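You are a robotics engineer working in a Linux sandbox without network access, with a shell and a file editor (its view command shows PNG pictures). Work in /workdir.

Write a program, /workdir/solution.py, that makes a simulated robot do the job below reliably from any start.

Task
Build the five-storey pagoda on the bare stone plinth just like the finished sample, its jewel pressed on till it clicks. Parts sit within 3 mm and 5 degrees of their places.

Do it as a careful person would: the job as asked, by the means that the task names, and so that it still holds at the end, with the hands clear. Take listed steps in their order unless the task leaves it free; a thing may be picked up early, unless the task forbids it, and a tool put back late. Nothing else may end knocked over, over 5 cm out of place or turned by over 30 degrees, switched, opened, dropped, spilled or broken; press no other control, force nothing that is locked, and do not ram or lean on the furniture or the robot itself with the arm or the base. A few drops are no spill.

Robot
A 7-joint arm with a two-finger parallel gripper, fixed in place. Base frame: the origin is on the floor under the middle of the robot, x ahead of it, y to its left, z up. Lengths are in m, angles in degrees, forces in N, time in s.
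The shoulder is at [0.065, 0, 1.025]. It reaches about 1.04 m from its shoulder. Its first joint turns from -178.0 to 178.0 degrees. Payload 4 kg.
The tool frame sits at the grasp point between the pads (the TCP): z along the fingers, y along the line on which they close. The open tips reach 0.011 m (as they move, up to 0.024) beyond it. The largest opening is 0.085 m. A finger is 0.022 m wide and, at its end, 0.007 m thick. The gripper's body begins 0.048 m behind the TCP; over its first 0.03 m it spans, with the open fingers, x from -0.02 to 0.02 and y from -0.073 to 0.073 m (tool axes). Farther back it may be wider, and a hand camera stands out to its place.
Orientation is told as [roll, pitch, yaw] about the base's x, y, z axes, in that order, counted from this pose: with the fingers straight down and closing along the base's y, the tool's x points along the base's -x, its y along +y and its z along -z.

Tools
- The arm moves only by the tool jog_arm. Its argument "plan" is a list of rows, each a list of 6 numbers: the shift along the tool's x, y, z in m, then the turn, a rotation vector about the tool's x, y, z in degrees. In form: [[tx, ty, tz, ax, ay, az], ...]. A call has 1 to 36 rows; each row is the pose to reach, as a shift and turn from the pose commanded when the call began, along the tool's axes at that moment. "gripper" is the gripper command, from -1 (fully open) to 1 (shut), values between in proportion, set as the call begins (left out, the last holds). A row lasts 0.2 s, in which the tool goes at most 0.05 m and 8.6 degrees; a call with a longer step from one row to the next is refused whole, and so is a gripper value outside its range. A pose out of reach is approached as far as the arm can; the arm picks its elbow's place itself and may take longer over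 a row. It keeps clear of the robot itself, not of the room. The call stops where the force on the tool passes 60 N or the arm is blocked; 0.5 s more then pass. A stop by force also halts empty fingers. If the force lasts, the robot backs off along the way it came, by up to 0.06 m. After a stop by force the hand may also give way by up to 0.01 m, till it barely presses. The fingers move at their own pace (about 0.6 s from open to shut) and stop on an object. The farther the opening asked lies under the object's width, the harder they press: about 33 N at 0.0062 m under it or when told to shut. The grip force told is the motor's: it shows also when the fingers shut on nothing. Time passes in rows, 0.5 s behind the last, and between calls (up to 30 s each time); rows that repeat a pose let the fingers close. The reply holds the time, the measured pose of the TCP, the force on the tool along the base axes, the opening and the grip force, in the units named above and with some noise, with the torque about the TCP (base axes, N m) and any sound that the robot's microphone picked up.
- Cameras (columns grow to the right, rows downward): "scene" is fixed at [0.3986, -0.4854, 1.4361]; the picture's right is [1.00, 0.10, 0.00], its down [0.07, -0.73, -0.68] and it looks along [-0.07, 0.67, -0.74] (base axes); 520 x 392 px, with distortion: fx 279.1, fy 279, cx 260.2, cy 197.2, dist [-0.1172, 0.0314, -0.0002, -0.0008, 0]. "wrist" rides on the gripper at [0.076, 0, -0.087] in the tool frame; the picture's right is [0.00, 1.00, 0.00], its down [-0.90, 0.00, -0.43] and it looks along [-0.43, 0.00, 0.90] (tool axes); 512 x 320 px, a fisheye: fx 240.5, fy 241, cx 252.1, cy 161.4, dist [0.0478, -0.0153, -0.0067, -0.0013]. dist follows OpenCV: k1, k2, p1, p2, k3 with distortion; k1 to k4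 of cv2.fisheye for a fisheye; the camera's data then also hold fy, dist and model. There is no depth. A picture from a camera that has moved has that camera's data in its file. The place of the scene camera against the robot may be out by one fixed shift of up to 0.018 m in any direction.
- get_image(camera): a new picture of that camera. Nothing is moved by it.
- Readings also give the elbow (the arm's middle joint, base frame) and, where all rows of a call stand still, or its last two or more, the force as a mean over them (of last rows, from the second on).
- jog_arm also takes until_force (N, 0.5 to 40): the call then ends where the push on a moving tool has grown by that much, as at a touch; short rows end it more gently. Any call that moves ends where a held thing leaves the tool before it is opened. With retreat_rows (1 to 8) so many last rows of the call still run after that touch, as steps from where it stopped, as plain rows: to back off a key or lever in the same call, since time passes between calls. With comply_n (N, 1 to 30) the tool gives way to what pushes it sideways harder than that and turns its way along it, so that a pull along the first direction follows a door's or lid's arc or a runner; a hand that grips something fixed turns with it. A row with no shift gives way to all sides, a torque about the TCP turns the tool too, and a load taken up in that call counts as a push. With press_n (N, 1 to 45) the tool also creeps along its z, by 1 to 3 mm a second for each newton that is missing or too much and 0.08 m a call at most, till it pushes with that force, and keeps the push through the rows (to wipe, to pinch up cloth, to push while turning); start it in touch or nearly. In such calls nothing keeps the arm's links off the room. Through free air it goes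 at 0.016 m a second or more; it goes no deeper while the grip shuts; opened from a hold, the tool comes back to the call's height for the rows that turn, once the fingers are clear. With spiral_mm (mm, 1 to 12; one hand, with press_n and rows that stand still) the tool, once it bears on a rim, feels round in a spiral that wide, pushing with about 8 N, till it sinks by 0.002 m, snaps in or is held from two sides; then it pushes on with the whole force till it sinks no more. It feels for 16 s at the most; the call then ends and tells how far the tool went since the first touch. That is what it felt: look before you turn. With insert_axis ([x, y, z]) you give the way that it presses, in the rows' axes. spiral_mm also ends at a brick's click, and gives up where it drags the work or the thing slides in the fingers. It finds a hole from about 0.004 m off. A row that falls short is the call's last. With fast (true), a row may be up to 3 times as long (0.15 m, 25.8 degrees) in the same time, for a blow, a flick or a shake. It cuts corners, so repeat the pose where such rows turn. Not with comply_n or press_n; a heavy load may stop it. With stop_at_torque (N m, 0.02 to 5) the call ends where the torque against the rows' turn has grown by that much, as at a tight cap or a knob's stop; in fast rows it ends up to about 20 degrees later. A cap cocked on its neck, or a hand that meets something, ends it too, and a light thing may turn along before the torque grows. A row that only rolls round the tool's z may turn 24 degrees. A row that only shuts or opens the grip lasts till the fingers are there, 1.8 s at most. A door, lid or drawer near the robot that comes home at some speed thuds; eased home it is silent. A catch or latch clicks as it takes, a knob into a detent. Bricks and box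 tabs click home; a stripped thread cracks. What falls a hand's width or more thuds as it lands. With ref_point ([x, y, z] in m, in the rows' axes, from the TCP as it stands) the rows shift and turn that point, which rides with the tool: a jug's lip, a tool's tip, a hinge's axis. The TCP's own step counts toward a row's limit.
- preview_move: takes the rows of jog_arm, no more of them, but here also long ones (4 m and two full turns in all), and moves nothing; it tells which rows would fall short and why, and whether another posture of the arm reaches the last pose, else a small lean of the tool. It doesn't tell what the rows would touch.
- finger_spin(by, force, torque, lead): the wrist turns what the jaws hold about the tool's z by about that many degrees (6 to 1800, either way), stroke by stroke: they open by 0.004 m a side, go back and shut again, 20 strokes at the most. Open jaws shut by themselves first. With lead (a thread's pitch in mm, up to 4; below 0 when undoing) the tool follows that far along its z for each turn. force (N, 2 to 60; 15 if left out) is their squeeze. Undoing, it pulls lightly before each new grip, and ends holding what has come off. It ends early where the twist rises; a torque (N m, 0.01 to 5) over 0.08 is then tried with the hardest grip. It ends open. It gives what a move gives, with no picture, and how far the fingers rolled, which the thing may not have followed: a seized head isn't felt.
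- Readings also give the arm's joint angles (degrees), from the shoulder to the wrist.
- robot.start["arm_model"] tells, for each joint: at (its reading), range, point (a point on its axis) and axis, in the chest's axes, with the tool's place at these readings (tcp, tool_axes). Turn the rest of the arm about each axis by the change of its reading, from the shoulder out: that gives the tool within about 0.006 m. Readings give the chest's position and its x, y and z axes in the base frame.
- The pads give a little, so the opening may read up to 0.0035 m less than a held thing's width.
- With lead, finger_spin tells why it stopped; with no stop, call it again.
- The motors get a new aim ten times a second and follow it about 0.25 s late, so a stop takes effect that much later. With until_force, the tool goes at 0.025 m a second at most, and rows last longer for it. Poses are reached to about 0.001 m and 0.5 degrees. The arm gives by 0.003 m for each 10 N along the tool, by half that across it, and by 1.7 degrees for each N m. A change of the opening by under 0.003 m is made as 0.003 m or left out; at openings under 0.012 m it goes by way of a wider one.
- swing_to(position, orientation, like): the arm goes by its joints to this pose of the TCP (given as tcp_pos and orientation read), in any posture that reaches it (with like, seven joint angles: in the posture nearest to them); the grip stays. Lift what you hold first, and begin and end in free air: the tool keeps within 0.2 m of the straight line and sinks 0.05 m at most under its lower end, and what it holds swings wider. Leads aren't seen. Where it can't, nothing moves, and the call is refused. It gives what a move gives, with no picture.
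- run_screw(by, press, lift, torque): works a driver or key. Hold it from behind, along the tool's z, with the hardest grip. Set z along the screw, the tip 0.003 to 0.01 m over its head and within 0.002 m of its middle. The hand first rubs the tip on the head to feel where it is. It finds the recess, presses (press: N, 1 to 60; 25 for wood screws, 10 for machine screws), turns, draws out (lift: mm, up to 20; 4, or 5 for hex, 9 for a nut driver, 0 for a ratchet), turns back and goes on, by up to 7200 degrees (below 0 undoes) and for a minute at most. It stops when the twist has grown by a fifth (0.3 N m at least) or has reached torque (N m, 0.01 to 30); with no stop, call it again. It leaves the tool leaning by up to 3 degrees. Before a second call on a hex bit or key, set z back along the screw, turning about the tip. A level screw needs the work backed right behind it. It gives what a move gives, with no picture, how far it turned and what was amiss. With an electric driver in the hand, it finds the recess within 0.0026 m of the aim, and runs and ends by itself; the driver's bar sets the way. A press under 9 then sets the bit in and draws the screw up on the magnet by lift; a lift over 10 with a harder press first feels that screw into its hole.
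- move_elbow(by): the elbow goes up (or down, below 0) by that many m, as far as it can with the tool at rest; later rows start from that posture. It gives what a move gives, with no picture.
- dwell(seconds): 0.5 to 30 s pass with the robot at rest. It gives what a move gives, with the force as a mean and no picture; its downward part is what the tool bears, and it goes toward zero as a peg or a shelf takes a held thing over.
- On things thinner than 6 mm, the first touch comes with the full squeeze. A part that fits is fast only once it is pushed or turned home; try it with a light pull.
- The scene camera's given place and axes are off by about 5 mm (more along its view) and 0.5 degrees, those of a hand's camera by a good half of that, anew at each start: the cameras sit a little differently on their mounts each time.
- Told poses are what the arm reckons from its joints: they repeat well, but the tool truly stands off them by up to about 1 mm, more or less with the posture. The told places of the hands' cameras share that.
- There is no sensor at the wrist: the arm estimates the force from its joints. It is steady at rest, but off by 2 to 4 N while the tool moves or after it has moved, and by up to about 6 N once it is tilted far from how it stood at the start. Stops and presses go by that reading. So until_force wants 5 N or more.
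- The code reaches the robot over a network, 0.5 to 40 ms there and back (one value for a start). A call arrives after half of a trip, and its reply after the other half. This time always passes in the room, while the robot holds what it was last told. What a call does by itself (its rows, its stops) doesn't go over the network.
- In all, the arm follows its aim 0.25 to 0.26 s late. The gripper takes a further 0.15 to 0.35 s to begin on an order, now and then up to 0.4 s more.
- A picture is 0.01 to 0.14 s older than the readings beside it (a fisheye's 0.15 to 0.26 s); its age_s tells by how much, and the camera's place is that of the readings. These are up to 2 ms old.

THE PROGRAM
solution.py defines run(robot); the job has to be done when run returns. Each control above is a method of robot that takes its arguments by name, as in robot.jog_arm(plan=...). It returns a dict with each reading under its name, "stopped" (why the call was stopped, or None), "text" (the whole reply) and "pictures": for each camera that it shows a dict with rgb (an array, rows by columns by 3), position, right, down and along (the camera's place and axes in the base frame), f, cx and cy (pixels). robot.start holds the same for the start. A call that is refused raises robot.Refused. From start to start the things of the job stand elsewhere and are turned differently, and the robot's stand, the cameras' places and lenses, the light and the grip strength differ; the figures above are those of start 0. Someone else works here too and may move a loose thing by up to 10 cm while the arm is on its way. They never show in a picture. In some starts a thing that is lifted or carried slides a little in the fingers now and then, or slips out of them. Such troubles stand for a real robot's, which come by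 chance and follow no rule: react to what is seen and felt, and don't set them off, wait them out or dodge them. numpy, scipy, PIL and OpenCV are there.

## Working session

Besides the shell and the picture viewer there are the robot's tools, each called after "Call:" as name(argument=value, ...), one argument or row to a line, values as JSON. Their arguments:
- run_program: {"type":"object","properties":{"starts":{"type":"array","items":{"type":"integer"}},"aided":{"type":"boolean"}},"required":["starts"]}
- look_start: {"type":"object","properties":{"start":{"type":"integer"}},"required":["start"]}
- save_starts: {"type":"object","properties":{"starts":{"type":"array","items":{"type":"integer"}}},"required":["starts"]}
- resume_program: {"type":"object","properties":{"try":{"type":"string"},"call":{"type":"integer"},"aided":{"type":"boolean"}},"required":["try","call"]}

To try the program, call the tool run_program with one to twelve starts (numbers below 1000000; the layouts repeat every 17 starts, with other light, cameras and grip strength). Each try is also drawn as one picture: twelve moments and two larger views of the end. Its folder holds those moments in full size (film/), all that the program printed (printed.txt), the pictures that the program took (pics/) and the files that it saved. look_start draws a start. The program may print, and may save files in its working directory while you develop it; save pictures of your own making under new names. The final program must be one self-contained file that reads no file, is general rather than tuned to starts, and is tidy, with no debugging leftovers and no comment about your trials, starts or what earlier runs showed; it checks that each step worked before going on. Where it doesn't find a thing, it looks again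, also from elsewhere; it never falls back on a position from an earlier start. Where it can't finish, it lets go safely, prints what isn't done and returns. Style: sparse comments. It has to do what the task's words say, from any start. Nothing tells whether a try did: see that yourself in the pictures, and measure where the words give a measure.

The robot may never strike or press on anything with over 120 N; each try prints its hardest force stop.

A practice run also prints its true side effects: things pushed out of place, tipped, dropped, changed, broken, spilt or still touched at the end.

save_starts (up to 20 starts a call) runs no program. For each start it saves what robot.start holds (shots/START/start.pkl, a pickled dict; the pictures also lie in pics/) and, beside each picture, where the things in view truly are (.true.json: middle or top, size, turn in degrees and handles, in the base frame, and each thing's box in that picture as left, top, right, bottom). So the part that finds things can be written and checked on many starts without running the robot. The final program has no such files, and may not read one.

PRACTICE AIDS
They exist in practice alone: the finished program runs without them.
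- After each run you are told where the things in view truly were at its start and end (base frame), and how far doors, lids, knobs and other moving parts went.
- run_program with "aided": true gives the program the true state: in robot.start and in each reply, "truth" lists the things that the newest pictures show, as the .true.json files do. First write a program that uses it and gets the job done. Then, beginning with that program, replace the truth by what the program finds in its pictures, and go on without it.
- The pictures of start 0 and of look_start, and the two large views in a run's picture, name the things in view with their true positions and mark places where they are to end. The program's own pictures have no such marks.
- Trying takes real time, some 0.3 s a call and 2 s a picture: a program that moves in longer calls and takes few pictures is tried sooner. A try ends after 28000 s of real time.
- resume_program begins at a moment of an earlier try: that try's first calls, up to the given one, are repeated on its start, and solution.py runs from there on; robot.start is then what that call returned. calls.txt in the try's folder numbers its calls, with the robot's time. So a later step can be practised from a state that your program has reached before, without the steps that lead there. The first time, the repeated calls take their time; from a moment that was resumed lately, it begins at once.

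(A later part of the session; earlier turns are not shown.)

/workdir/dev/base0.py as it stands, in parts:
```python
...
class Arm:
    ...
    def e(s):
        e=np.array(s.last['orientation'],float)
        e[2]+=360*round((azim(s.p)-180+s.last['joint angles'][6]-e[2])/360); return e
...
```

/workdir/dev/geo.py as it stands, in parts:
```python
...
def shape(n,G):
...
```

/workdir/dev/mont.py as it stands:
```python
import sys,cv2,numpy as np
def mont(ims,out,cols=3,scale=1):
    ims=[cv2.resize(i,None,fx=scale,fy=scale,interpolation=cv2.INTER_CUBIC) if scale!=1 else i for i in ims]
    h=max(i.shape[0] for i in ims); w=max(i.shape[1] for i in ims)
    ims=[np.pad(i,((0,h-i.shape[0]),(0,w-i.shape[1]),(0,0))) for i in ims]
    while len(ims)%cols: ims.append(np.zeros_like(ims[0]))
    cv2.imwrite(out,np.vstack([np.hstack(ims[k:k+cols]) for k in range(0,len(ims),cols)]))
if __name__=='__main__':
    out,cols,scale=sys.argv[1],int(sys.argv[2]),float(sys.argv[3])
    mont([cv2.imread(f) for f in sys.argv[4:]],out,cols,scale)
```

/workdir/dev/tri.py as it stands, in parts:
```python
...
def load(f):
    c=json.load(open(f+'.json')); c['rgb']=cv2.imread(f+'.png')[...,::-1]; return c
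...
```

View /workdir/pics/a.png

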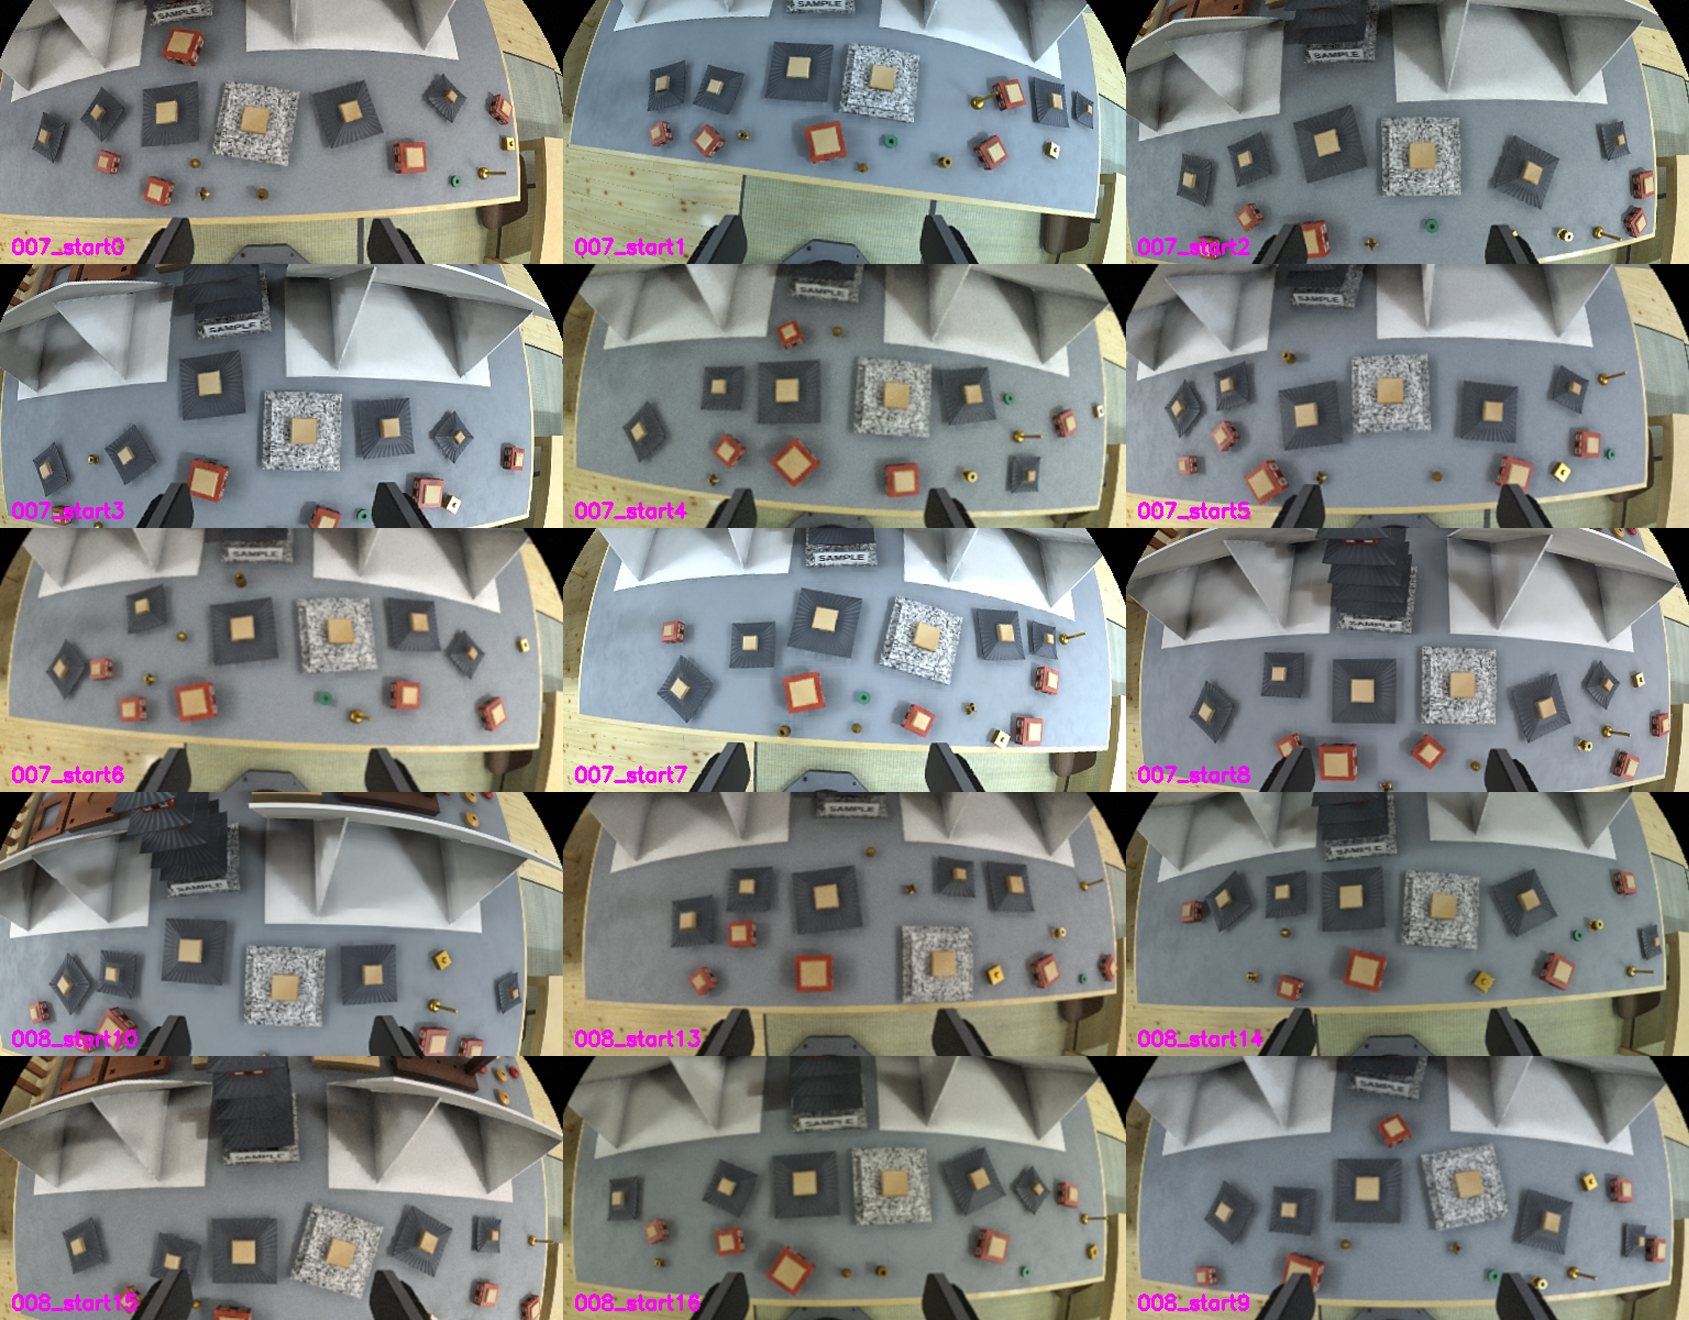

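```bash
cd /workdir; cat > dev/p1_kit.py <<'E'
"""Builds the five-storey pagoda on its plinth, part by part, guided by the wrist camera."""
from dataclasses import dataclass

import cv2
import numpy as np
from scipy.optimize import linear_sum_assignment
from scipy.spatial.transform import Rotation

MM = 1e-3
UP = np.array([0.0, 0.0, 1.0])
TABLE_GUESS = 0.73


class Trouble(Exception):
    """A step that could not be done."""


# ---------------------------------------------------------------- frames

def frame(position, rotation=np.eye(3)):
    T = np.eye(4)
    T[:3, :3], T[:3, 3] = rotation, position
    return T


def upright(position, yaw):
    return frame(position, Rotation.from_euler("z", yaw, degrees=True).as_matrix())


def apply(T, points):
    return points @ T[:3, :3].T + T[:3, 3]


def nudge(step):
    return frame(step[:3], Rotation.from_rotvec(step[3:]).as_matrix())


def yaw_of(T):
    return np.degrees(np.arctan2(T[1, 0], T[0, 0]))


def lean_of(T):
    return np.degrees(np.arccos(min(1.0, T[2, 2])))


def wrap(angle, period=360):
    return (angle + period / 2) % period - period / 2


def heading(angle):
    return np.array([np.cos(np.radians(angle)), np.sin(np.radians(angle)), 0.0])


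def spread(x, y, z, roll, pitch, yaw):
    """Standard deviations of a pose, from mm and degrees."""
    return np.r_[np.array([x, y, z]) * MM, np.radians([roll, pitch, yaw])]


# ---------------------------------------------------------------- the kit

def block(*rings):
    corners = (1, 1), (-1, 1), (-1, -1), (1, -1)
    return np.array([(x * w / 2, y * w / 2, z) for w, z in rings for x, y in corners]) * MM


def turned(*rings):
    return np.array([heading(a) * w / 2 + UP * z for w, z in rings for a in range(0, 360, 12)]) * MM


def fin(yaw):
    profile = (7.5, 2), (10.5, 5), (10.2, 10), (5.5, 15.5)
    plate = [(s * r, t, z) for r, z in profile for s in (1, -1) for t in (1.2, -1.2)]
    return apply(upright([0, 0, 0], yaw), np.array(plate) * MM)


def tenon(width, bottom, top):
    return "wood", block((width, bottom), (width, top - 2), (width - 4, top))


@dataclass(eq=False)
class Part:
    """Sizes are in mm. Layers are convex solids, from the bottom up, in m."""
    kind: str
    name: str
    layers: list
    rise: float     # where the next part comes to rest
    grip: float     # width between the pads
    floor: float    # how low the finger tips go
    square: bool = True
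    grip_turn: float = 0

    def __post_init__(self):
        points = np.concatenate([v for _, v in self.layers])
        self.height = points[:, 2].max()
        self.radius = np.hypot(points[:, 0], points[:, 1]).max()
        self.rise, self.grip, self.floor = self.rise * MM, self.grip * MM, self.floor * MM


def make_kit():
    kit = [Part("plinth", "plinth", [("stone", block((124, 0), (124, 10), (104, 20))), tenon(40, 20, 32)], 20, 0, 0)]
    sizes = zip(("largest", "large", "medium", "small", "smallest"), (55, 50, 45, 40, 35), (32, 24, 24, 24, 24),
                (38, 33, 28, 24, 20), (104, 95, 86, 77, 68), (35, 30, 26, 22, 18))
    for size, width, height, peg, eaves, ridge in sizes:
        walls = "red", block((width, 0), (width, height))
        tiles = "slate", block((width, 0), (eaves, 4), (eaves, 9), (ridge + 8, 17))
        kit.append(Part("storey", size + " storey", [walls, tenon(peg, height, height + 6)], height, width, 5))
        kit.append(Part("roof", size + " roof", [tiles, tenon(ridge, 17, 29)], 17, ridge, 18.7))
    foot = [("gold", block((26, 0), (26, 16))), ("gold", turned((10, 16), (10, 22), (8, 23)))]
    mast = [("gold", turned((24, 0), (24, 7.5), (21, 11.5), (14, 14))), ("gold", turned((6, 14), (6, 71), (4, 72)))]
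    collar = [("green", turned((18.5, 0), (22, 3), (22, 10)))]
    sleeve = [("gold", turned((20, 0), (16, 25)))]
    flame = [("gold", turned((15, 0), (15, 2.5))), ("gold", turned((10.5, 2.5), (10.5, 16))),
             ("gold", fin(0)), ("gold", fin(90))]
    jewel = [("gold", turned((13.5, 0), (16, 5), (16.3, 9), (14, 12), (7, 16), (0.5, 19)))]
    return kit + [Part("foot", "spire foot", foot, 16, 26, 3),
                  Part("mast", "mast", mast, 14, 6, 19, square=False),
                  Part("bead", "lotus collar", collar, 10, 22, 1.8, square=False),
                  Part("bead", "nine-ring sleeve", sleeve, 25, 19, 1.8, square=False),
                  Part("bead", "flame ornament", flame, 16, 16.5, 1.8, grip_turn=45),
                  Part("jewel", "jewel", jewel, 19, 16, 1.8, square=False)]


KIT = make_kit()
PLINTH = KIT[0]


def posed(part, T):
    return [(material, apply(T, vertices)) for material, vertices in part.layers]


E
cat > dev/p2_vision.py <<'E'
# ---------------------------------------------------------------- pictures

NEUTRAL, WARM, RED, GREEN = range(4)
COLOUR = {"wood": WARM, "gold": WARM, "red": RED, "green": GREEN, "slate": NEUTRAL, "stone": NEUTRAL}


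def grow(mask, pixels):
    kernel = cv2.getStructuringElement(cv2.MORPH_ELLIPSE, (2 * pixels + 1,) * 2)
    return cv2.dilate(mask.astype(np.uint8), kernel) > 0


def mat_tint(pictures):
    """The colour of the table's mat, sought next to the red storeys."""
    beside, everywhere = [], []
    for rgb in pictures:
        im = cv2.blur(rgb.astype(np.float32), (3, 3)) + 1
        chroma = np.log(im / im[..., 1:2])
        red = (chroma[..., 0] > 0.6) & (chroma[..., 2] > -0.6) & (im[..., 0] > 90)
        beside.append(chroma[grow(red, 12) & ~grow(red, 6)])
        everywhere.append(chroma[im[..., 1] > 70])
    beside, everywhere = np.concatenate(beside), np.concatenate(everywhere)
    if len(beside) < 300:
        return None
    tint = np.median(beside, axis=0)
    for _ in range(5):
        tint = everywhere[np.linalg.norm(everywhere - tint, axis=1) < 0.06].mean(axis=0)
    return np.exp(tint).astype(np.float32)


class View:
    """A fisheye picture, balanced so that the mat is grey, with the hand that was in it."""

    def __init__(self, picture, tint, mount, hand):
        self.image = picture["rgb"].astype(np.float32) / tint
        self.size = np.array(self.image.shape[1::-1])
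        u, _, v = np.linalg.svd(np.array([picture[axis] for axis in ("right", "down", "along")], float).T)
        self.told = frame(picture["position"], u @ v)
        self.focus = np.array([picture["f"], picture["fy"]], float)
        self.middle = np.array([picture["cx"], picture["cy"]], float)
        self.dist = np.array(picture["dist"], float)
        self.hand = hand
        self.remount(mount)
        r, g, b = np.log(cv2.GaussianBlur(self.image, (0, 0), 0.7) + 12).transpose(2, 0, 1)
        self.colour = np.full(r.shape, NEUTRAL, np.uint8)
        self.colour[(r - b > 0.3) & (g - b > 0.12) & (r - g > -0.05)] = WARM
        self.colour[(r - g > 0.33) & (r - g > 1.1 * (g - b))] = RED
        self.colour[g - r > 0.25] = GREEN
        self.yellow, self.light = g - b, np.exp(g) - 12
        self.grey = (np.abs(r - g) < 0.07) & (np.abs(g - b) < 0.09)

    def remount(self, mount):
        camera = self.told @ nudge(mount)
        self.eye, self.axes = camera[:3, 3], camera[:3, :3]

    def bend(self, angle):
        return angle * np.polyval(np.r_[self.dist[::-1], 1], angle * angle)

    def project(self, points):
        q = (points - self.eye) @ self.axes
        r = np.hypot(q[..., 0], q[..., 1]) + 1e-12
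        angle = np.minimum(np.arctan2(r, q[..., 2]), 1.45)
        return q[..., :2] * (self.bend(angle) / r)[..., None] * self.focus + self.middle

    def on_level(self, pixels, z):
        x = (np.asarray(pixels, float) - self.middle) / self.focus
        r = np.linalg.norm(x, axis=-1, keepdims=True) + 1e-12
        angles = np.linspace(0, 1.45, 300)
        angle = np.interp(r, self.bend(angles), angles)
        rays = np.concatenate([x / r * np.sin(angle), np.cos(angle)], axis=-1) @ self.axes.T
        return self.eye + rays * ((z - self.eye[2]) / np.minimum(rays[..., 2:], -0.02))

    def inside(self, pixels, margin=3):
        in_frame = np.all((pixels >= margin) & (pixels <= self.size - 1 - margin), axis=-1)
        return in_frame & (np.linalg.norm((pixels - self.middle) / self.focus, axis=-1) < 1.04)

    def paint(self, layers, canvas=None):
        """Draws (value, convex solid) pairs, later ones over earlier ones."""
        canvas = np.zeros(self.colour.shape, np.uint8) if canvas is None else canvas
        for value, vertices in layers:
            hull = Silhouette(self, vertices, vertices.mean(axis=0))
            rim = self.project(hull.points(np.arange(0, hull.lengths.sum(), 1.0))[0])
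            cv2.fillPoly(canvas, [np.round(rim * 16).astype(np.int32)], int(value), shift=4)
        return canvas

    def covered(self, solids=()):
        """Where the hand or one of these solids hides the view."""
        if not hasattr(self, "hand_mask"):
            self.hand_mask = self.paint([(1, solid) for solid in self.hand])
        return self.paint([(1, solid) for solid in solids], self.hand_mask.copy()) > 0


class Silhouette:
    """The outline of a convex solid, in a pinhole view that is aimed at a point."""

    def __init__(self, view, vertices, aim):
        along = (aim - view.eye) / np.linalg.norm(aim - view.eye)
        right = np.cross(view.axes[:, 1], along)
        right /= np.linalg.norm(right)
        self.view, self.basis = view, np.array([right, np.cross(along, right), along]).T
        flat = self.flatten(vertices)
        order = cv2.convexHull(flat.astype(np.float32), returnPoints=False)[:, 0]
        self.starts, self.ends = vertices[order], vertices[np.roll(order, -1)]
        sides = flat[np.roll(order, -1)] - flat[order]
        self.lengths = np.linalg.norm(sides, axis=1) + 1e-9
        self.normals = sides[:, ::-1] * [1, -1] / self.lengths[:, None]
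        self.offsets = (flat[order] * self.normals).sum(axis=1)

    def flatten(self, points):
        q = (points - self.view.eye) @ self.basis
        return q[:, :2] / np.maximum(q[:, 2:], 1e-3) * self.view.focus[0]

    def points(self, distances):
        """Points along the outline, their tangents, and whether they are clear of the corners."""
        marks = np.r_[0, np.cumsum(self.lengths)]
        side = np.clip(np.searchsorted(marks, distances) - 1, 0, len(self.lengths) - 1)
        run, length = distances - marks[side], self.lengths[side]
        tangents = self.ends[side] - self.starts[side]
        smooth = (length < 8) | (np.minimum(run, length - run) > 1.5)
        return self.starts[side] + tangents * (run / length)[:, None], tangents, smooth

    def outside_by(self, points):
        return (self.flatten(points) @ self.normals.T - self.offsets).max(axis=1)


def outline(view, layers, beneath, covered):
    """Visible points where the colour changes at a layer's edge: points, tangents, kinds of edge."""
    aim = layers[-1][1].mean(axis=0)
    stack = list(beneath) + list(layers)
    hulls = [Silhouette(view, vertices, aim) for _, vertices in stack]
    found = []
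    for k in range(len(beneath), len(stack)):
        material, hull = stack[k][0], hulls[k]
        if COLOUR[material] == NEUTRAL:
            continue
        points, tangents, keep = hull.points(np.arange(0.75, hull.lengths.sum(), 1.5))
        behind = np.full(len(points), NEUTRAL)
        for q, other in enumerate(hulls):
            gap = other.outside_by(points)
            if q > k:
                keep &= gap > 1.5
            elif q < k:
                behind[gap < 0] = COLOUR[stack[q][0]]
                keep &= (COLOUR[stack[q][0]] == NEUTRAL) | (np.abs(gap) > 1.5)
        pixels = view.project(points)
        keep &= (behind != COLOUR[material]) & view.inside(pixels, 5)
        u, v = np.round(pixels[keep]).astype(int).T
        keep[keep] = ~covered[v, u]
        kinds = np.where(behind == RED, NEUTRAL, COLOUR[material])
        found.append((points[keep], tangents[keep], kinds[keep]))
    return [np.concatenate(column) for column in zip(*found)]


# For each kind of edge, the two colour channels whose difference drops going outward (first: wood on red).
CONTRAST = np.array([(1, 0), (0, 2), (0, 1), (1, 0)])


def find_edges(view, points, tangents, kinds, reach):
    """Seeks each edge along its normal. Gives where it is, the normal, and whether it was found."""
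    pixels = view.project(points)
    along = view.project(points + tangents * 1e-3) - pixels
    along /= np.linalg.norm(along, axis=1, keepdims=True) + 1e-12
    normals = along[:, ::-1] * [1, -1]
    steps = np.arange(-reach - 1.5, reach + 1.6, 0.25)
    profiles = 0
    for shift in (-0.7, 0, 0.7):
        at = ((pixels + along * shift)[:, None] + normals[:, None] * steps[:, None]).astype(np.float32)
        profiles = profiles + cv2.remap(view.image, at[..., 0], at[..., 1], cv2.INTER_CUBIC) / 3
    rows = np.arange(len(points))
    high, low = (np.maximum(profiles[rows, :, channel], 0) for channel in CONTRAST[kinds].T)
    ratio = (high - low) / (high + low + 30)
    drop, steps = ratio[:, :-8] - ratio[:, 8:], steps[4:-4]
    peak = (drop * np.exp(-0.5 * (steps / (1.5 * reach)) ** 2)).argmax(axis=1)
    level = EDGE(high, low, kinds)
    slope = (level[:, :-6] - level[:, 6:])[:, 1:-1] * (np.abs(steps - steps[peak, None]) <= 1.5)
    slope = np.maximum(slope - 0.5 * slope.max(axis=1, keepdims=True), 0)
    offset = (slope * steps).sum(axis=1) / (slope.sum(axis=1) + 1e-9)
    return pixels + normals * offset[:, None], normals, (drop[rows, peak] > 0.045) & (slope.sum(axis=1) > 0)

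def EDGE(high, low, kinds):
    return np.where(kinds[:, None] == NEUTRAL, high, high - low)


class Edges:
    """The edges of a part as they were found in one view."""

    def __init__(self, view, layers, T, reach, beneath, covered):
        points, tangents, kinds = outline(view, [(m, apply(T, v)) for m, v in layers], beneath, covered)
        self.view, self.sought = view, len(points)
        self.points, self.pixels, self.normals = np.zeros((0, 3)), np.zeros((0, 2)), np.zeros((0, 2))
        if self.sought:
            pixels, normals, found = find_edges(view, points, tangents, kinds, reach)
            self.points = apply(np.linalg.inv(T), points[found])
            self.pixels, self.normals = pixels[found], normals[found]

    def misfit(self, T):
        return ((self.view.project(apply(T, self.points)) - self.pixels) * self.normals).sum(axis=1)


def settle(misfit, x, sigma, scale):
    """One robust least-squares step on parameters that are believed to be 0 within sigma."""
    r = misfit(x)
    J = np.array([(misfit(x + step) - r) / 1e-5 for step in np.eye(len(x)) * 1e-5]).T
    dx = np.zeros(len(x))
    for round_ in range(8):
        weights = 0.5 / (1 + ((r + J @ dx) / (scale * (3 if round_ < 2 else 1))) ** 2)
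        dx = -np.linalg.solve((J.T * weights) @ J + np.diag(sigma ** -2), (J.T * weights) @ r + x / sigma ** 2)
    return x + dx


@dataclass
class Fit:
    pose: np.ndarray
    quality: float      # the share of the outline that lies on an edge
    sought: int


def fit(views, layers, T, sigma, reaches=(6, 4, 2.5, 2), beneath=(), hidden=()):
    """Moves a model, within sigma along its own axes, till its outline lies on the edges in the views."""
    covers = [view.covered(solids) for view, solids in zip(views, hidden or [()] * len(views))]
    x = np.zeros(6)
    for reach in reaches:
        edges = [Edges(view, layers, T @ nudge(x), reach, beneath, cover) for view, cover in zip(views, covers)]

        def misfit(step):
            return np.concatenate([e.misfit(T @ nudge(step)) for e in edges])

        x = settle(misfit, x, sigma, reach / 4)
    sought = sum(e.sought for e in edges)
    return Fit(T @ nudge(x), np.exp(-(misfit(x) / 0.9) ** 2).sum() / max(sought, 12), sought)


E
cat > dev/p3a_hand.py <<'E'
# ---------------------------------------------------------------- the hand

FINGERS_DOWN = np.diag([-1.0, 1.0, -1.0])
FULL_OPENING = 0.085


def tip_reach(opening):
    """How far the tips stand beyond the TCP: the fingers swing on links."""
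    link = 0.05715
    return 0.024 - link * (1 - np.sqrt(1 - (opening / 2 / link - 0.103) ** 2))


def hand_solids(tool, opening):
    """Convex solids around the fingers, their links and the palm."""
    half, tip = opening / 2 / MM, tip_reach(opening) / MM
    solids = [[(x, y, z) for x in (-39, 39) for y in (-45, 45) for z in (-73, -66)]]
    for side in (1, -1):
        for rings in (((12, half - 0.7, half + 8.5, tip + 1), (12, half - 0.7, half + 10, tip - 40)),
                      ((15, half + 5, half + 18, tip - 32), (21, half + 3, half + 33, tip - 56)),
                      ((21, half - 3, half + 33, tip - 45), (21, 4, half / 2 + 50, -66))):
            solids.append([(s * x, side * y, z) for x, y0, y1, z in rings for s in (1, -1) for y in (y0, y1)])
    return [apply(tool, np.array(solid, float) * MM) for solid in solids]


def tool_frame(reading):
    turn = Rotation.from_euler("xyz", reading["orientation"], degrees=True).as_matrix()
    return frame(reading["tcp_pos"], turn @ FINGERS_DOWN)


E
cat > dev/lib.py <<'E'
import os,pickle,json,glob,sys,time
H=os.path.dirname(os.path.abspath(__file__))
for _f in sorted(glob.glob(H+'/p[0-9]*.py')): exec(compile(open(_f).read(),_f,'exec'))
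sys.path.insert(0,H)
from mont import mont
def truth(s):
    T={}
    for c in('scene','wrist'):
        for t in json.load(open(f'{H}/../shots/{s%17}/pics/000_{c}.true.json'))['things']: T[t['name']]=t
    al={'pagoda plinth':'plinth','square spire foot':'spire foot','spire mast':'mast','spire jewel':'jewel'}
    return {al.get(k,k):v for k,v in T.items()}
BY={p.name:p for p in KIT}
def oldviews(f,mount=np.zeros(6),tint=None):
    L=pickle.load(open(f,'rb'))
    if tint is None: tint=mat_tint([r['pictures']['wrist']['rgb'] for t,r,l in L if t=='over'])
    return [(t,View(r['pictures']['wrist'],tint,mount,hand_solids(tool_frame(l),l['opening']))) for t,r,l in L]
def overlay(v,layers,T,half=50,sc=3,beneath=(),hidden=()):
    c=v.project(apply(T,np.concatenate([V for m,V in layers[-2:]])).mean(0)); u=np.clip(c.astype(int)-half,0,v.size-2*half)
    im=cv2.resize(np.clip(v.image[u[1]:u[1]+2*half,u[0]:u[0]+2*half,::-1],0,255).astype(np.uint8),None,fx=sc,fy=sc,interpolation=cv2.INTER_CUBIC)
    P=outline(v,[(m,apply(T,V)) for m,V in layers],beneath,v.covered(hidden))[0]
    for p in v.project(P): cv2.circle(im,tuple(int(q) for q in (p-u+0.5)*sc),0 if sc<4 else 1,(255,0,255),-1)
    return im
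E
cat > dev/t1.py <<'E'
from lib import *
import lib,tri
D=pickle.load(open('geo.pkl','rb')); m=np.array([D['m',q] for q in range(6)])*1e-3
V=oldviews('../runs/005_start0/log.pkl',m); tint=mat_tint([tri.load('../runs/005_start0/pics/002_wrist')['rgb']]); print(tint)
CAM=np.array([0.076,0,-0.087])
views=[v for t,v in V if t not in('over','sample')]
Rc=np.linalg.inv(tool_frame(pickle.load(open('../runs/005_start0/log.pkl','rb'))[0][2]))@V[0][1].told
for r in('003','004'):
    for f in sorted(glob.glob(f'../runs/{r}_start0/pics/*wrist.png')):
        p=tri.load(f[:-4]); v=View(p,tint,m,[]); v.hand=hand_solids(v.told@np.linalg.inv(Rc),0.085); views.append(v)
T=truth(0); T['jewel']=dict(centre=[0.341,0.4417,0.74],yaw=0)
def cur(h,l,k): return np.where(k[:,None]==NEUTRAL,h,h-l)
def lin(h,l,k): return cur((h/128)**2.2,(l/128)**2.2,k)
def mix(h,l,k): return np.where(k[:,None]==NEUTRAL,h,h-1.5*l)
def rat(h,l,k): return (h-l)/(h+l+30)
def rat2(h,l,k): return (h-l)/(h+l+150)
ims=[]
for fn in (cur,lin,mix,rat,rat2):
  lib.EDGE=fn; out=[]
  for p in KIT:
    if p.kind in('storey','roof') and 'small ' not in p.name: continue
    c=np.r_[T[p.name]['centre'][:2],0.7297]; T0=upright(c,T[p.name]['yaw']); R=[]
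    for v in views:
        u=v.project(c+UP*p.height/2)
        if np.linalg.norm(v.eye-c)<0.22 and 30<u[1]<280 and abs(u[0]-252)<(60 if u[1]>170 else 150):
            f=fit([v],p.layers,T0,spread(5,5,.01,.01,.01,5 if p.square else .01)); R.append([*(f.pose[:2,3]-c[:2])*1e3,wrap(yaw_of(f.pose)-yaw_of(T0)),f.quality])
            if fn is rat2 and p.name in('flame ornament','jewel','mast','spire foot') and np.linalg.norm(v.eye-c)<0.17: ims.append(overlay(v,p.layers,f.pose,28,6))
    R=np.array(R); out.append(f'{p.name[:9]} {np.hypot(*R[:,:2].std(0)):.2f}/{R[:,2].std():.1f}/q{R[:,3].mean():.2f}')
  print(fn.__name__,' '.join(out))
v=views[3]; im=np.clip(v.image[...,::-1],0,255).astype(np.uint8); im[v.covered()]//=2; im[v.covered(),0]+=100
mont(ims[::2][:10],'../pics/a.png',5); cv2.imwrite('../pics/a.png',np.vstack([cv2.imread('../pics/a.png'),np.pad(im,((0,0),(0,1680-512),(0,0)))]))
E
cd dev; time python3 t1.py
```

```text
[0.9703531 1.        1.0215567]
cur plinth 0.31/0.2/q0.90 small sto 0.28/0.2/q0.79 small roo 0.42/0.2/q0.90 spire foo 0.04/0.1/q0.61 mast 0.32/0.0/q0.61 lotus col 0.51/0.0/q0.78 nine-ring 0.43/0.0/q0.64 flame orn 0.57/0.6/q0.54 jewel 0.30/0.0/q0.74
lin plinth 0.35/0.1/q0.74 small sto 0.36/0.4/q0.73 small roo 0.41/0.3/q0.95 spire foo 0.29/0.0/q0.59 mast 0.42/0.0/q0.60 lotus col 1.17/0.0/q0.69 nine-ring 0.49/0.0/q0.82 flame orn 0.67/1.0/q0.48 jewel 0.45/0.0/q0.83
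mix plinth 0.32/0.1/q0.86 small sto 0.24/0.2/q0.79 small roo 0.78/1.9/q0.40 spire foo 0.19/0.1/q0.64 mast 0.21/0.0/q0.75 lotus col 0.45/0.0/q0.85 nine-ring 0.52/0.0/q0.71 flame orn 0.39/0.5/q0.59 jewel 0.31/0.0/q0.86
rat plinth 0.31/0.2/q0.85 small sto 0.28/0.3/q0.76 small roo 0.79/2.2/q0.43 spire foo 0.39/0.4/q0.57 mast 0.43/0.0/q0.50 lotus col 0.53/0.0/q0.78 nine-ring 0.64/0.0/q0.52 flame orn 0.57/0.8/q0.56 jewel 0.35/0.0/q0.60
rat2 plinth 0.31/0.2/q0.89 small sto 0.25/0.2/q0.79 small roo 0.54/1.2/q0.60 spire foo 0.27/0.3/q0.59 mast 0.39/0.0/q0.54 lotus col 0.52/0.0/q0.78 nine-ring 0.54/0.0/q0.57 flame orn 0.54/0.7/q0.56 jewel 0.32/0.0/q0.66
real	0m5.238s
user	0m4.699s
sys	0m0.494s
```

View /workdir/pics/a.png

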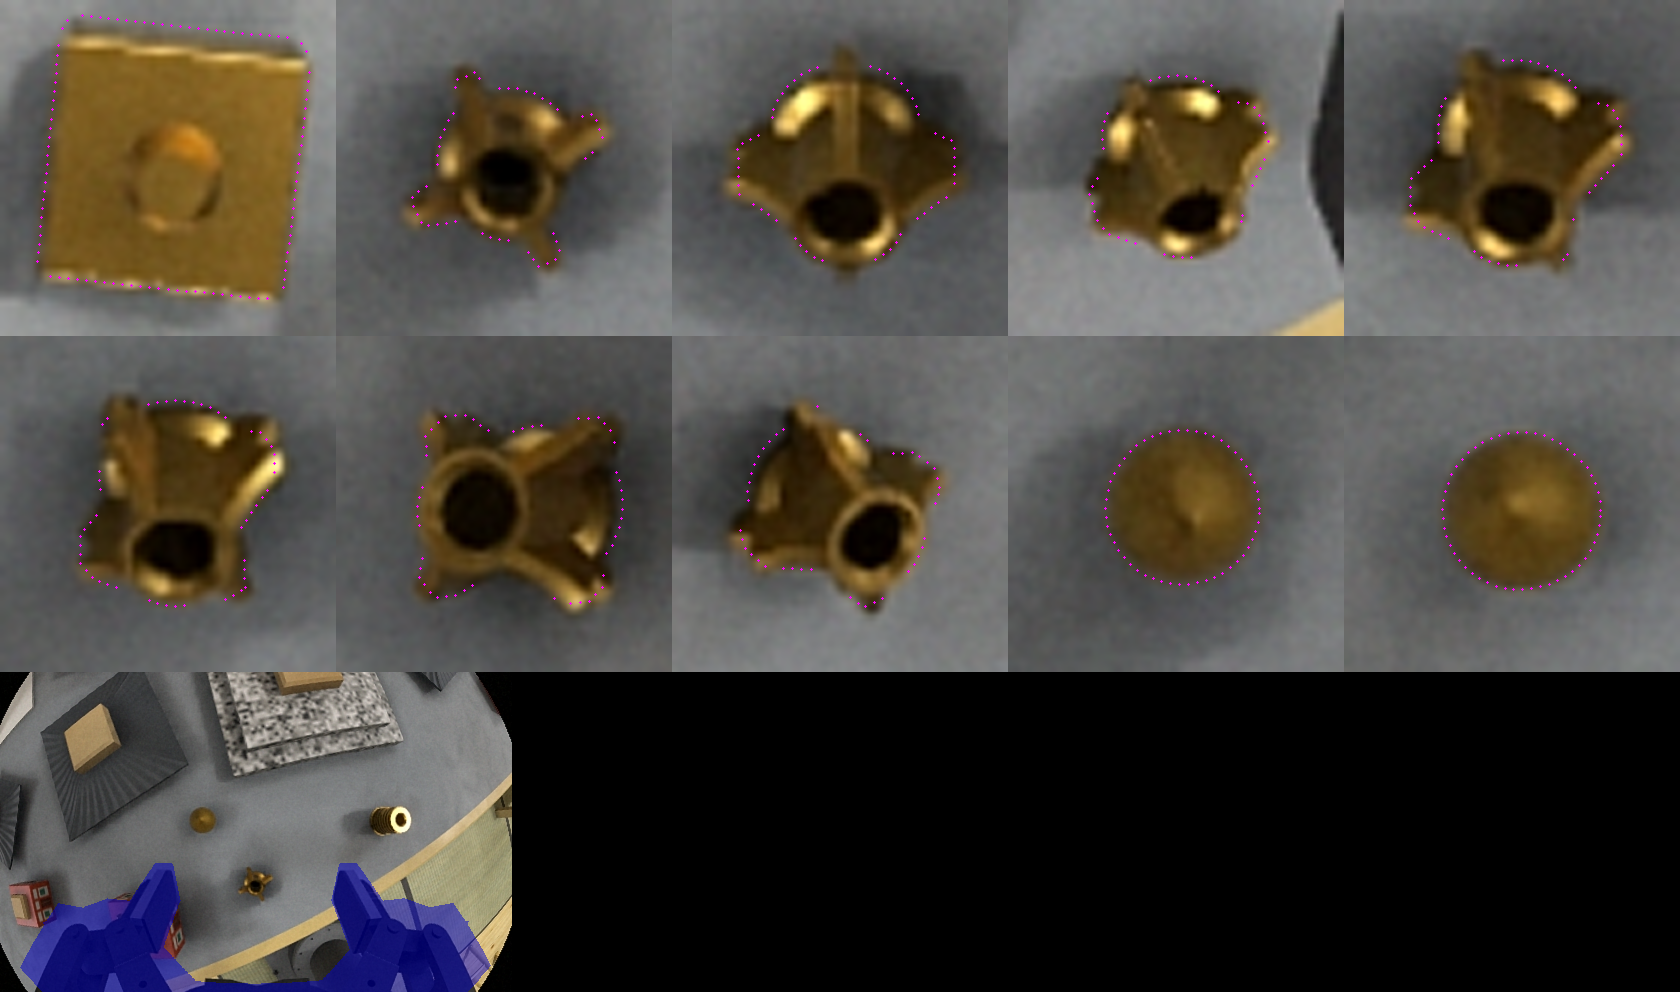

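```bash
cd /workdir && ls . dev runs && cat dev/p1_kit.py && cat dev/p3a_hand.py
```

```text
.:
dev
pics
runs
shots
solution.py
start0
summ.py

dev:
base0.py
ex1.py
ex2.py
ex3.py
geo.pkl
geo.py
lib.py
mont.py
p1_kit.py
p2_vision.py
p3a_hand.py
t1.py
tri.py
vis0.py

runs:
002_start1
003_start0
004_start0
005_start0
006_start11
006_start12
006_start5
007_start0
007_start1
007_start2
007_start3
007_start4
007_start5
007_start6
007_start7
007_start8
008_start10
008_start13
008_start14
008_start15
008_start16
008_start9
"""Builds the five-storey pagoda on its plinth, part by part, guided by the wrist camera."""
from dataclasses import dataclass

import cv2
import numpy as np
from scipy.optimize import linear_sum_assignment
from scipy.spatial.transform import Rotation

MM = 1e-3
UP = np.array([0.0, 0.0, 1.0])
TABLE_GUESS = 0.73


class Trouble(Exception):
    """A step that could not be done."""


# ---------------------------------------------------------------- frames

def frame(position, rotation=np.eye(3)):
    T = np.eye(4)
    T[:3, :3], T[:3, 3] = rotation, position
    return T


def upright(position, yaw):
    return frame(position, Rotation.from_euler("z", yaw, degrees=True).as_matrix())


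def apply(T, points):
    return points @ T[:3, :3].T + T[:3, 3]


def nudge(step):
    return frame(step[:3], Rotation.from_rotvec(step[3:]).as_matrix())


def yaw_of(T):
    return np.degrees(np.arctan2(T[1, 0], T[0, 0]))


def lean_of(T):
    return np.degrees(np.arccos(min(1.0, T[2, 2])))


def wrap(angle, period=360):
    return (angle + period / 2) % period - period / 2


def heading(angle):
    return np.array([np.cos(np.radians(angle)), np.sin(np.radians(angle)), 0.0])


def spread(x, y, z, roll, pitch, yaw):
    """Standard deviations of a pose, from mm and degrees."""
    return np.r_[np.array([x, y, z]) * MM, np.radians([roll, pitch, yaw])]


# ---------------------------------------------------------------- the kit

def block(*rings):
    corners = (1, 1), (-1, 1), (-1, -1), (1, -1)
    return np.array([(x * w / 2, y * w / 2, z) for w, z in rings for x, y in corners]) * MM


def turned(*rings):
    return np.array([heading(a) * w / 2 + UP * z for w, z in rings for a in range(0, 360, 12)]) * MM


def fin(yaw):
    profile = (7.5, 2), (10.5, 5), (10.2, 10), (5.5, 15.5)
    plate = [(s * r, t, z) for r, z in profile for s in (1, -1) for t in (1.2, -1.2)]
    return apply(upright([0, 0, 0], yaw), np.array(plate) * MM)


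def tenon(width, bottom, top):
    return "wood", block((width, bottom), (width, top - 2), (width - 4, top))


@dataclass(eq=False)
class Part:
    """Sizes are in mm. Layers are convex solids, from the bottom up, in m."""
    kind: str
    name: str
    layers: list
    rise: float     # where the next part comes to rest
    grip: float     # width between the pads
    floor: float    # how low the finger tips go
    square: bool = True
    grip_turn: float = 0

    def __post_init__(self):
        points = np.concatenate([v for _, v in self.layers])
        self.height = points[:, 2].max()
        self.radius = np.hypot(points[:, 0], points[:, 1]).max()
        self.rise, self.grip, self.floor = self.rise * MM, self.grip * MM, self.floor * MM


def make_kit():
    kit = [Part("plinth", "plinth", [("stone", block((124, 0), (124, 10), (104, 20))), tenon(40, 20, 32)], 20, 0, 0)]
    sizes = zip(("largest", "large", "medium", "small", "smallest"), (55, 50, 45, 40, 35), (32, 24, 24, 24, 24),
                (38, 33, 28, 24, 20), (104, 95, 86, 77, 68), (35, 30, 26, 22, 18))
    for size, width, height, peg, eaves, ridge in sizes:
        walls = "red", block((width, 0), (width, height))
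        tiles = "slate", block((width, 0), (eaves, 4), (eaves, 9), (ridge + 8, 17))
        kit.append(Part("storey", size + " storey", [walls, tenon(peg, height, height + 6)], height, width, 5))
        kit.append(Part("roof", size + " roof", [tiles, tenon(ridge, 17, 29)], 17, ridge, 18.7))
    foot = [("gold", block((26, 0), (26, 16))), ("gold", turned((10, 16), (10, 22), (8, 23)))]
    mast = [("gold", turned((24, 0), (24, 7.5), (21, 11.5), (14, 14))), ("gold", turned((6, 14), (6, 71), (4, 72)))]
    collar = [("green", turned((18.5, 0), (22, 3), (22, 10)))]
    sleeve = [("gold", turned((20, 0), (16, 25)))]
    flame = [("gold", turned((15, 0), (15, 2.5))), ("gold", turned((10.5, 2.5), (10.5, 16))),
             ("gold", fin(0)), ("gold", fin(90))]
    jewel = [("gold", turned((13.5, 0), (16, 5), (16.3, 9), (14, 12), (7, 16), (0.5, 19)))]
    return kit + [Part("foot", "spire foot", foot, 16, 26, 3),
                  Part("mast", "mast", mast, 14, 6, 19, square=False),
                  Part("bead", "lotus collar", collar, 10, 22, 1.8, square=False),
                  Part("bead", "nine-ring sleeve", sleeve, 25, 19, 1.8, square=False),
                  Part("bead", "flame ornament", flame, 16, 16.5, 1.8, grip_turn=45),
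                  Part("jewel", "jewel", jewel, 19, 16, 1.8, square=False)]


KIT = make_kit()
PLINTH = KIT[0]


def posed(part, T):
    return [(material, apply(T, vertices)) for material, vertices in part.layers]


# ---------------------------------------------------------------- the hand

FINGERS_DOWN = np.diag([-1.0, 1.0, -1.0])
FULL_OPENING = 0.085


def tip_reach(opening):
    """How far the tips stand beyond the TCP: the fingers swing on links."""
    link = 0.05715
    return 0.024 - link * (1 - np.sqrt(1 - (opening / 2 / link - 0.103) ** 2))


def hand_solids(tool, opening):
    """Convex solids around the fingers, their links and the palm."""
    half, tip = opening / 2 / MM, tip_reach(opening) / MM
    solids = [[(x, y, z) for x in (-39, 39) for y in (-45, 45) for z in (-73, -66)]]
    for side in (1, -1):
        for rings in (((12, half - 0.7, half + 8.5, tip + 1), (12, half - 0.7, half + 10, tip - 40)),
                      ((15, half + 5, half + 18, tip - 32), (21, half + 3, half + 33, tip - 56)),
                      ((21, half - 3, half + 33, tip - 45), (21, 4, half / 2 + 50, -66))):
            solids.append([(s * x, side * y, z) for x, y0, y1, z in rings for s in (1, -1) for y in (y0, y1)])
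    return [apply(tool, np.array(solid, float) * MM) for solid in solids]


def tool_frame(reading):
    turn = Rotation.from_euler("xyz", reading["orientation"], degrees=True).as_matrix()
    return frame(reading["tcp_pos"], turn @ FINGERS_DOWN)
```

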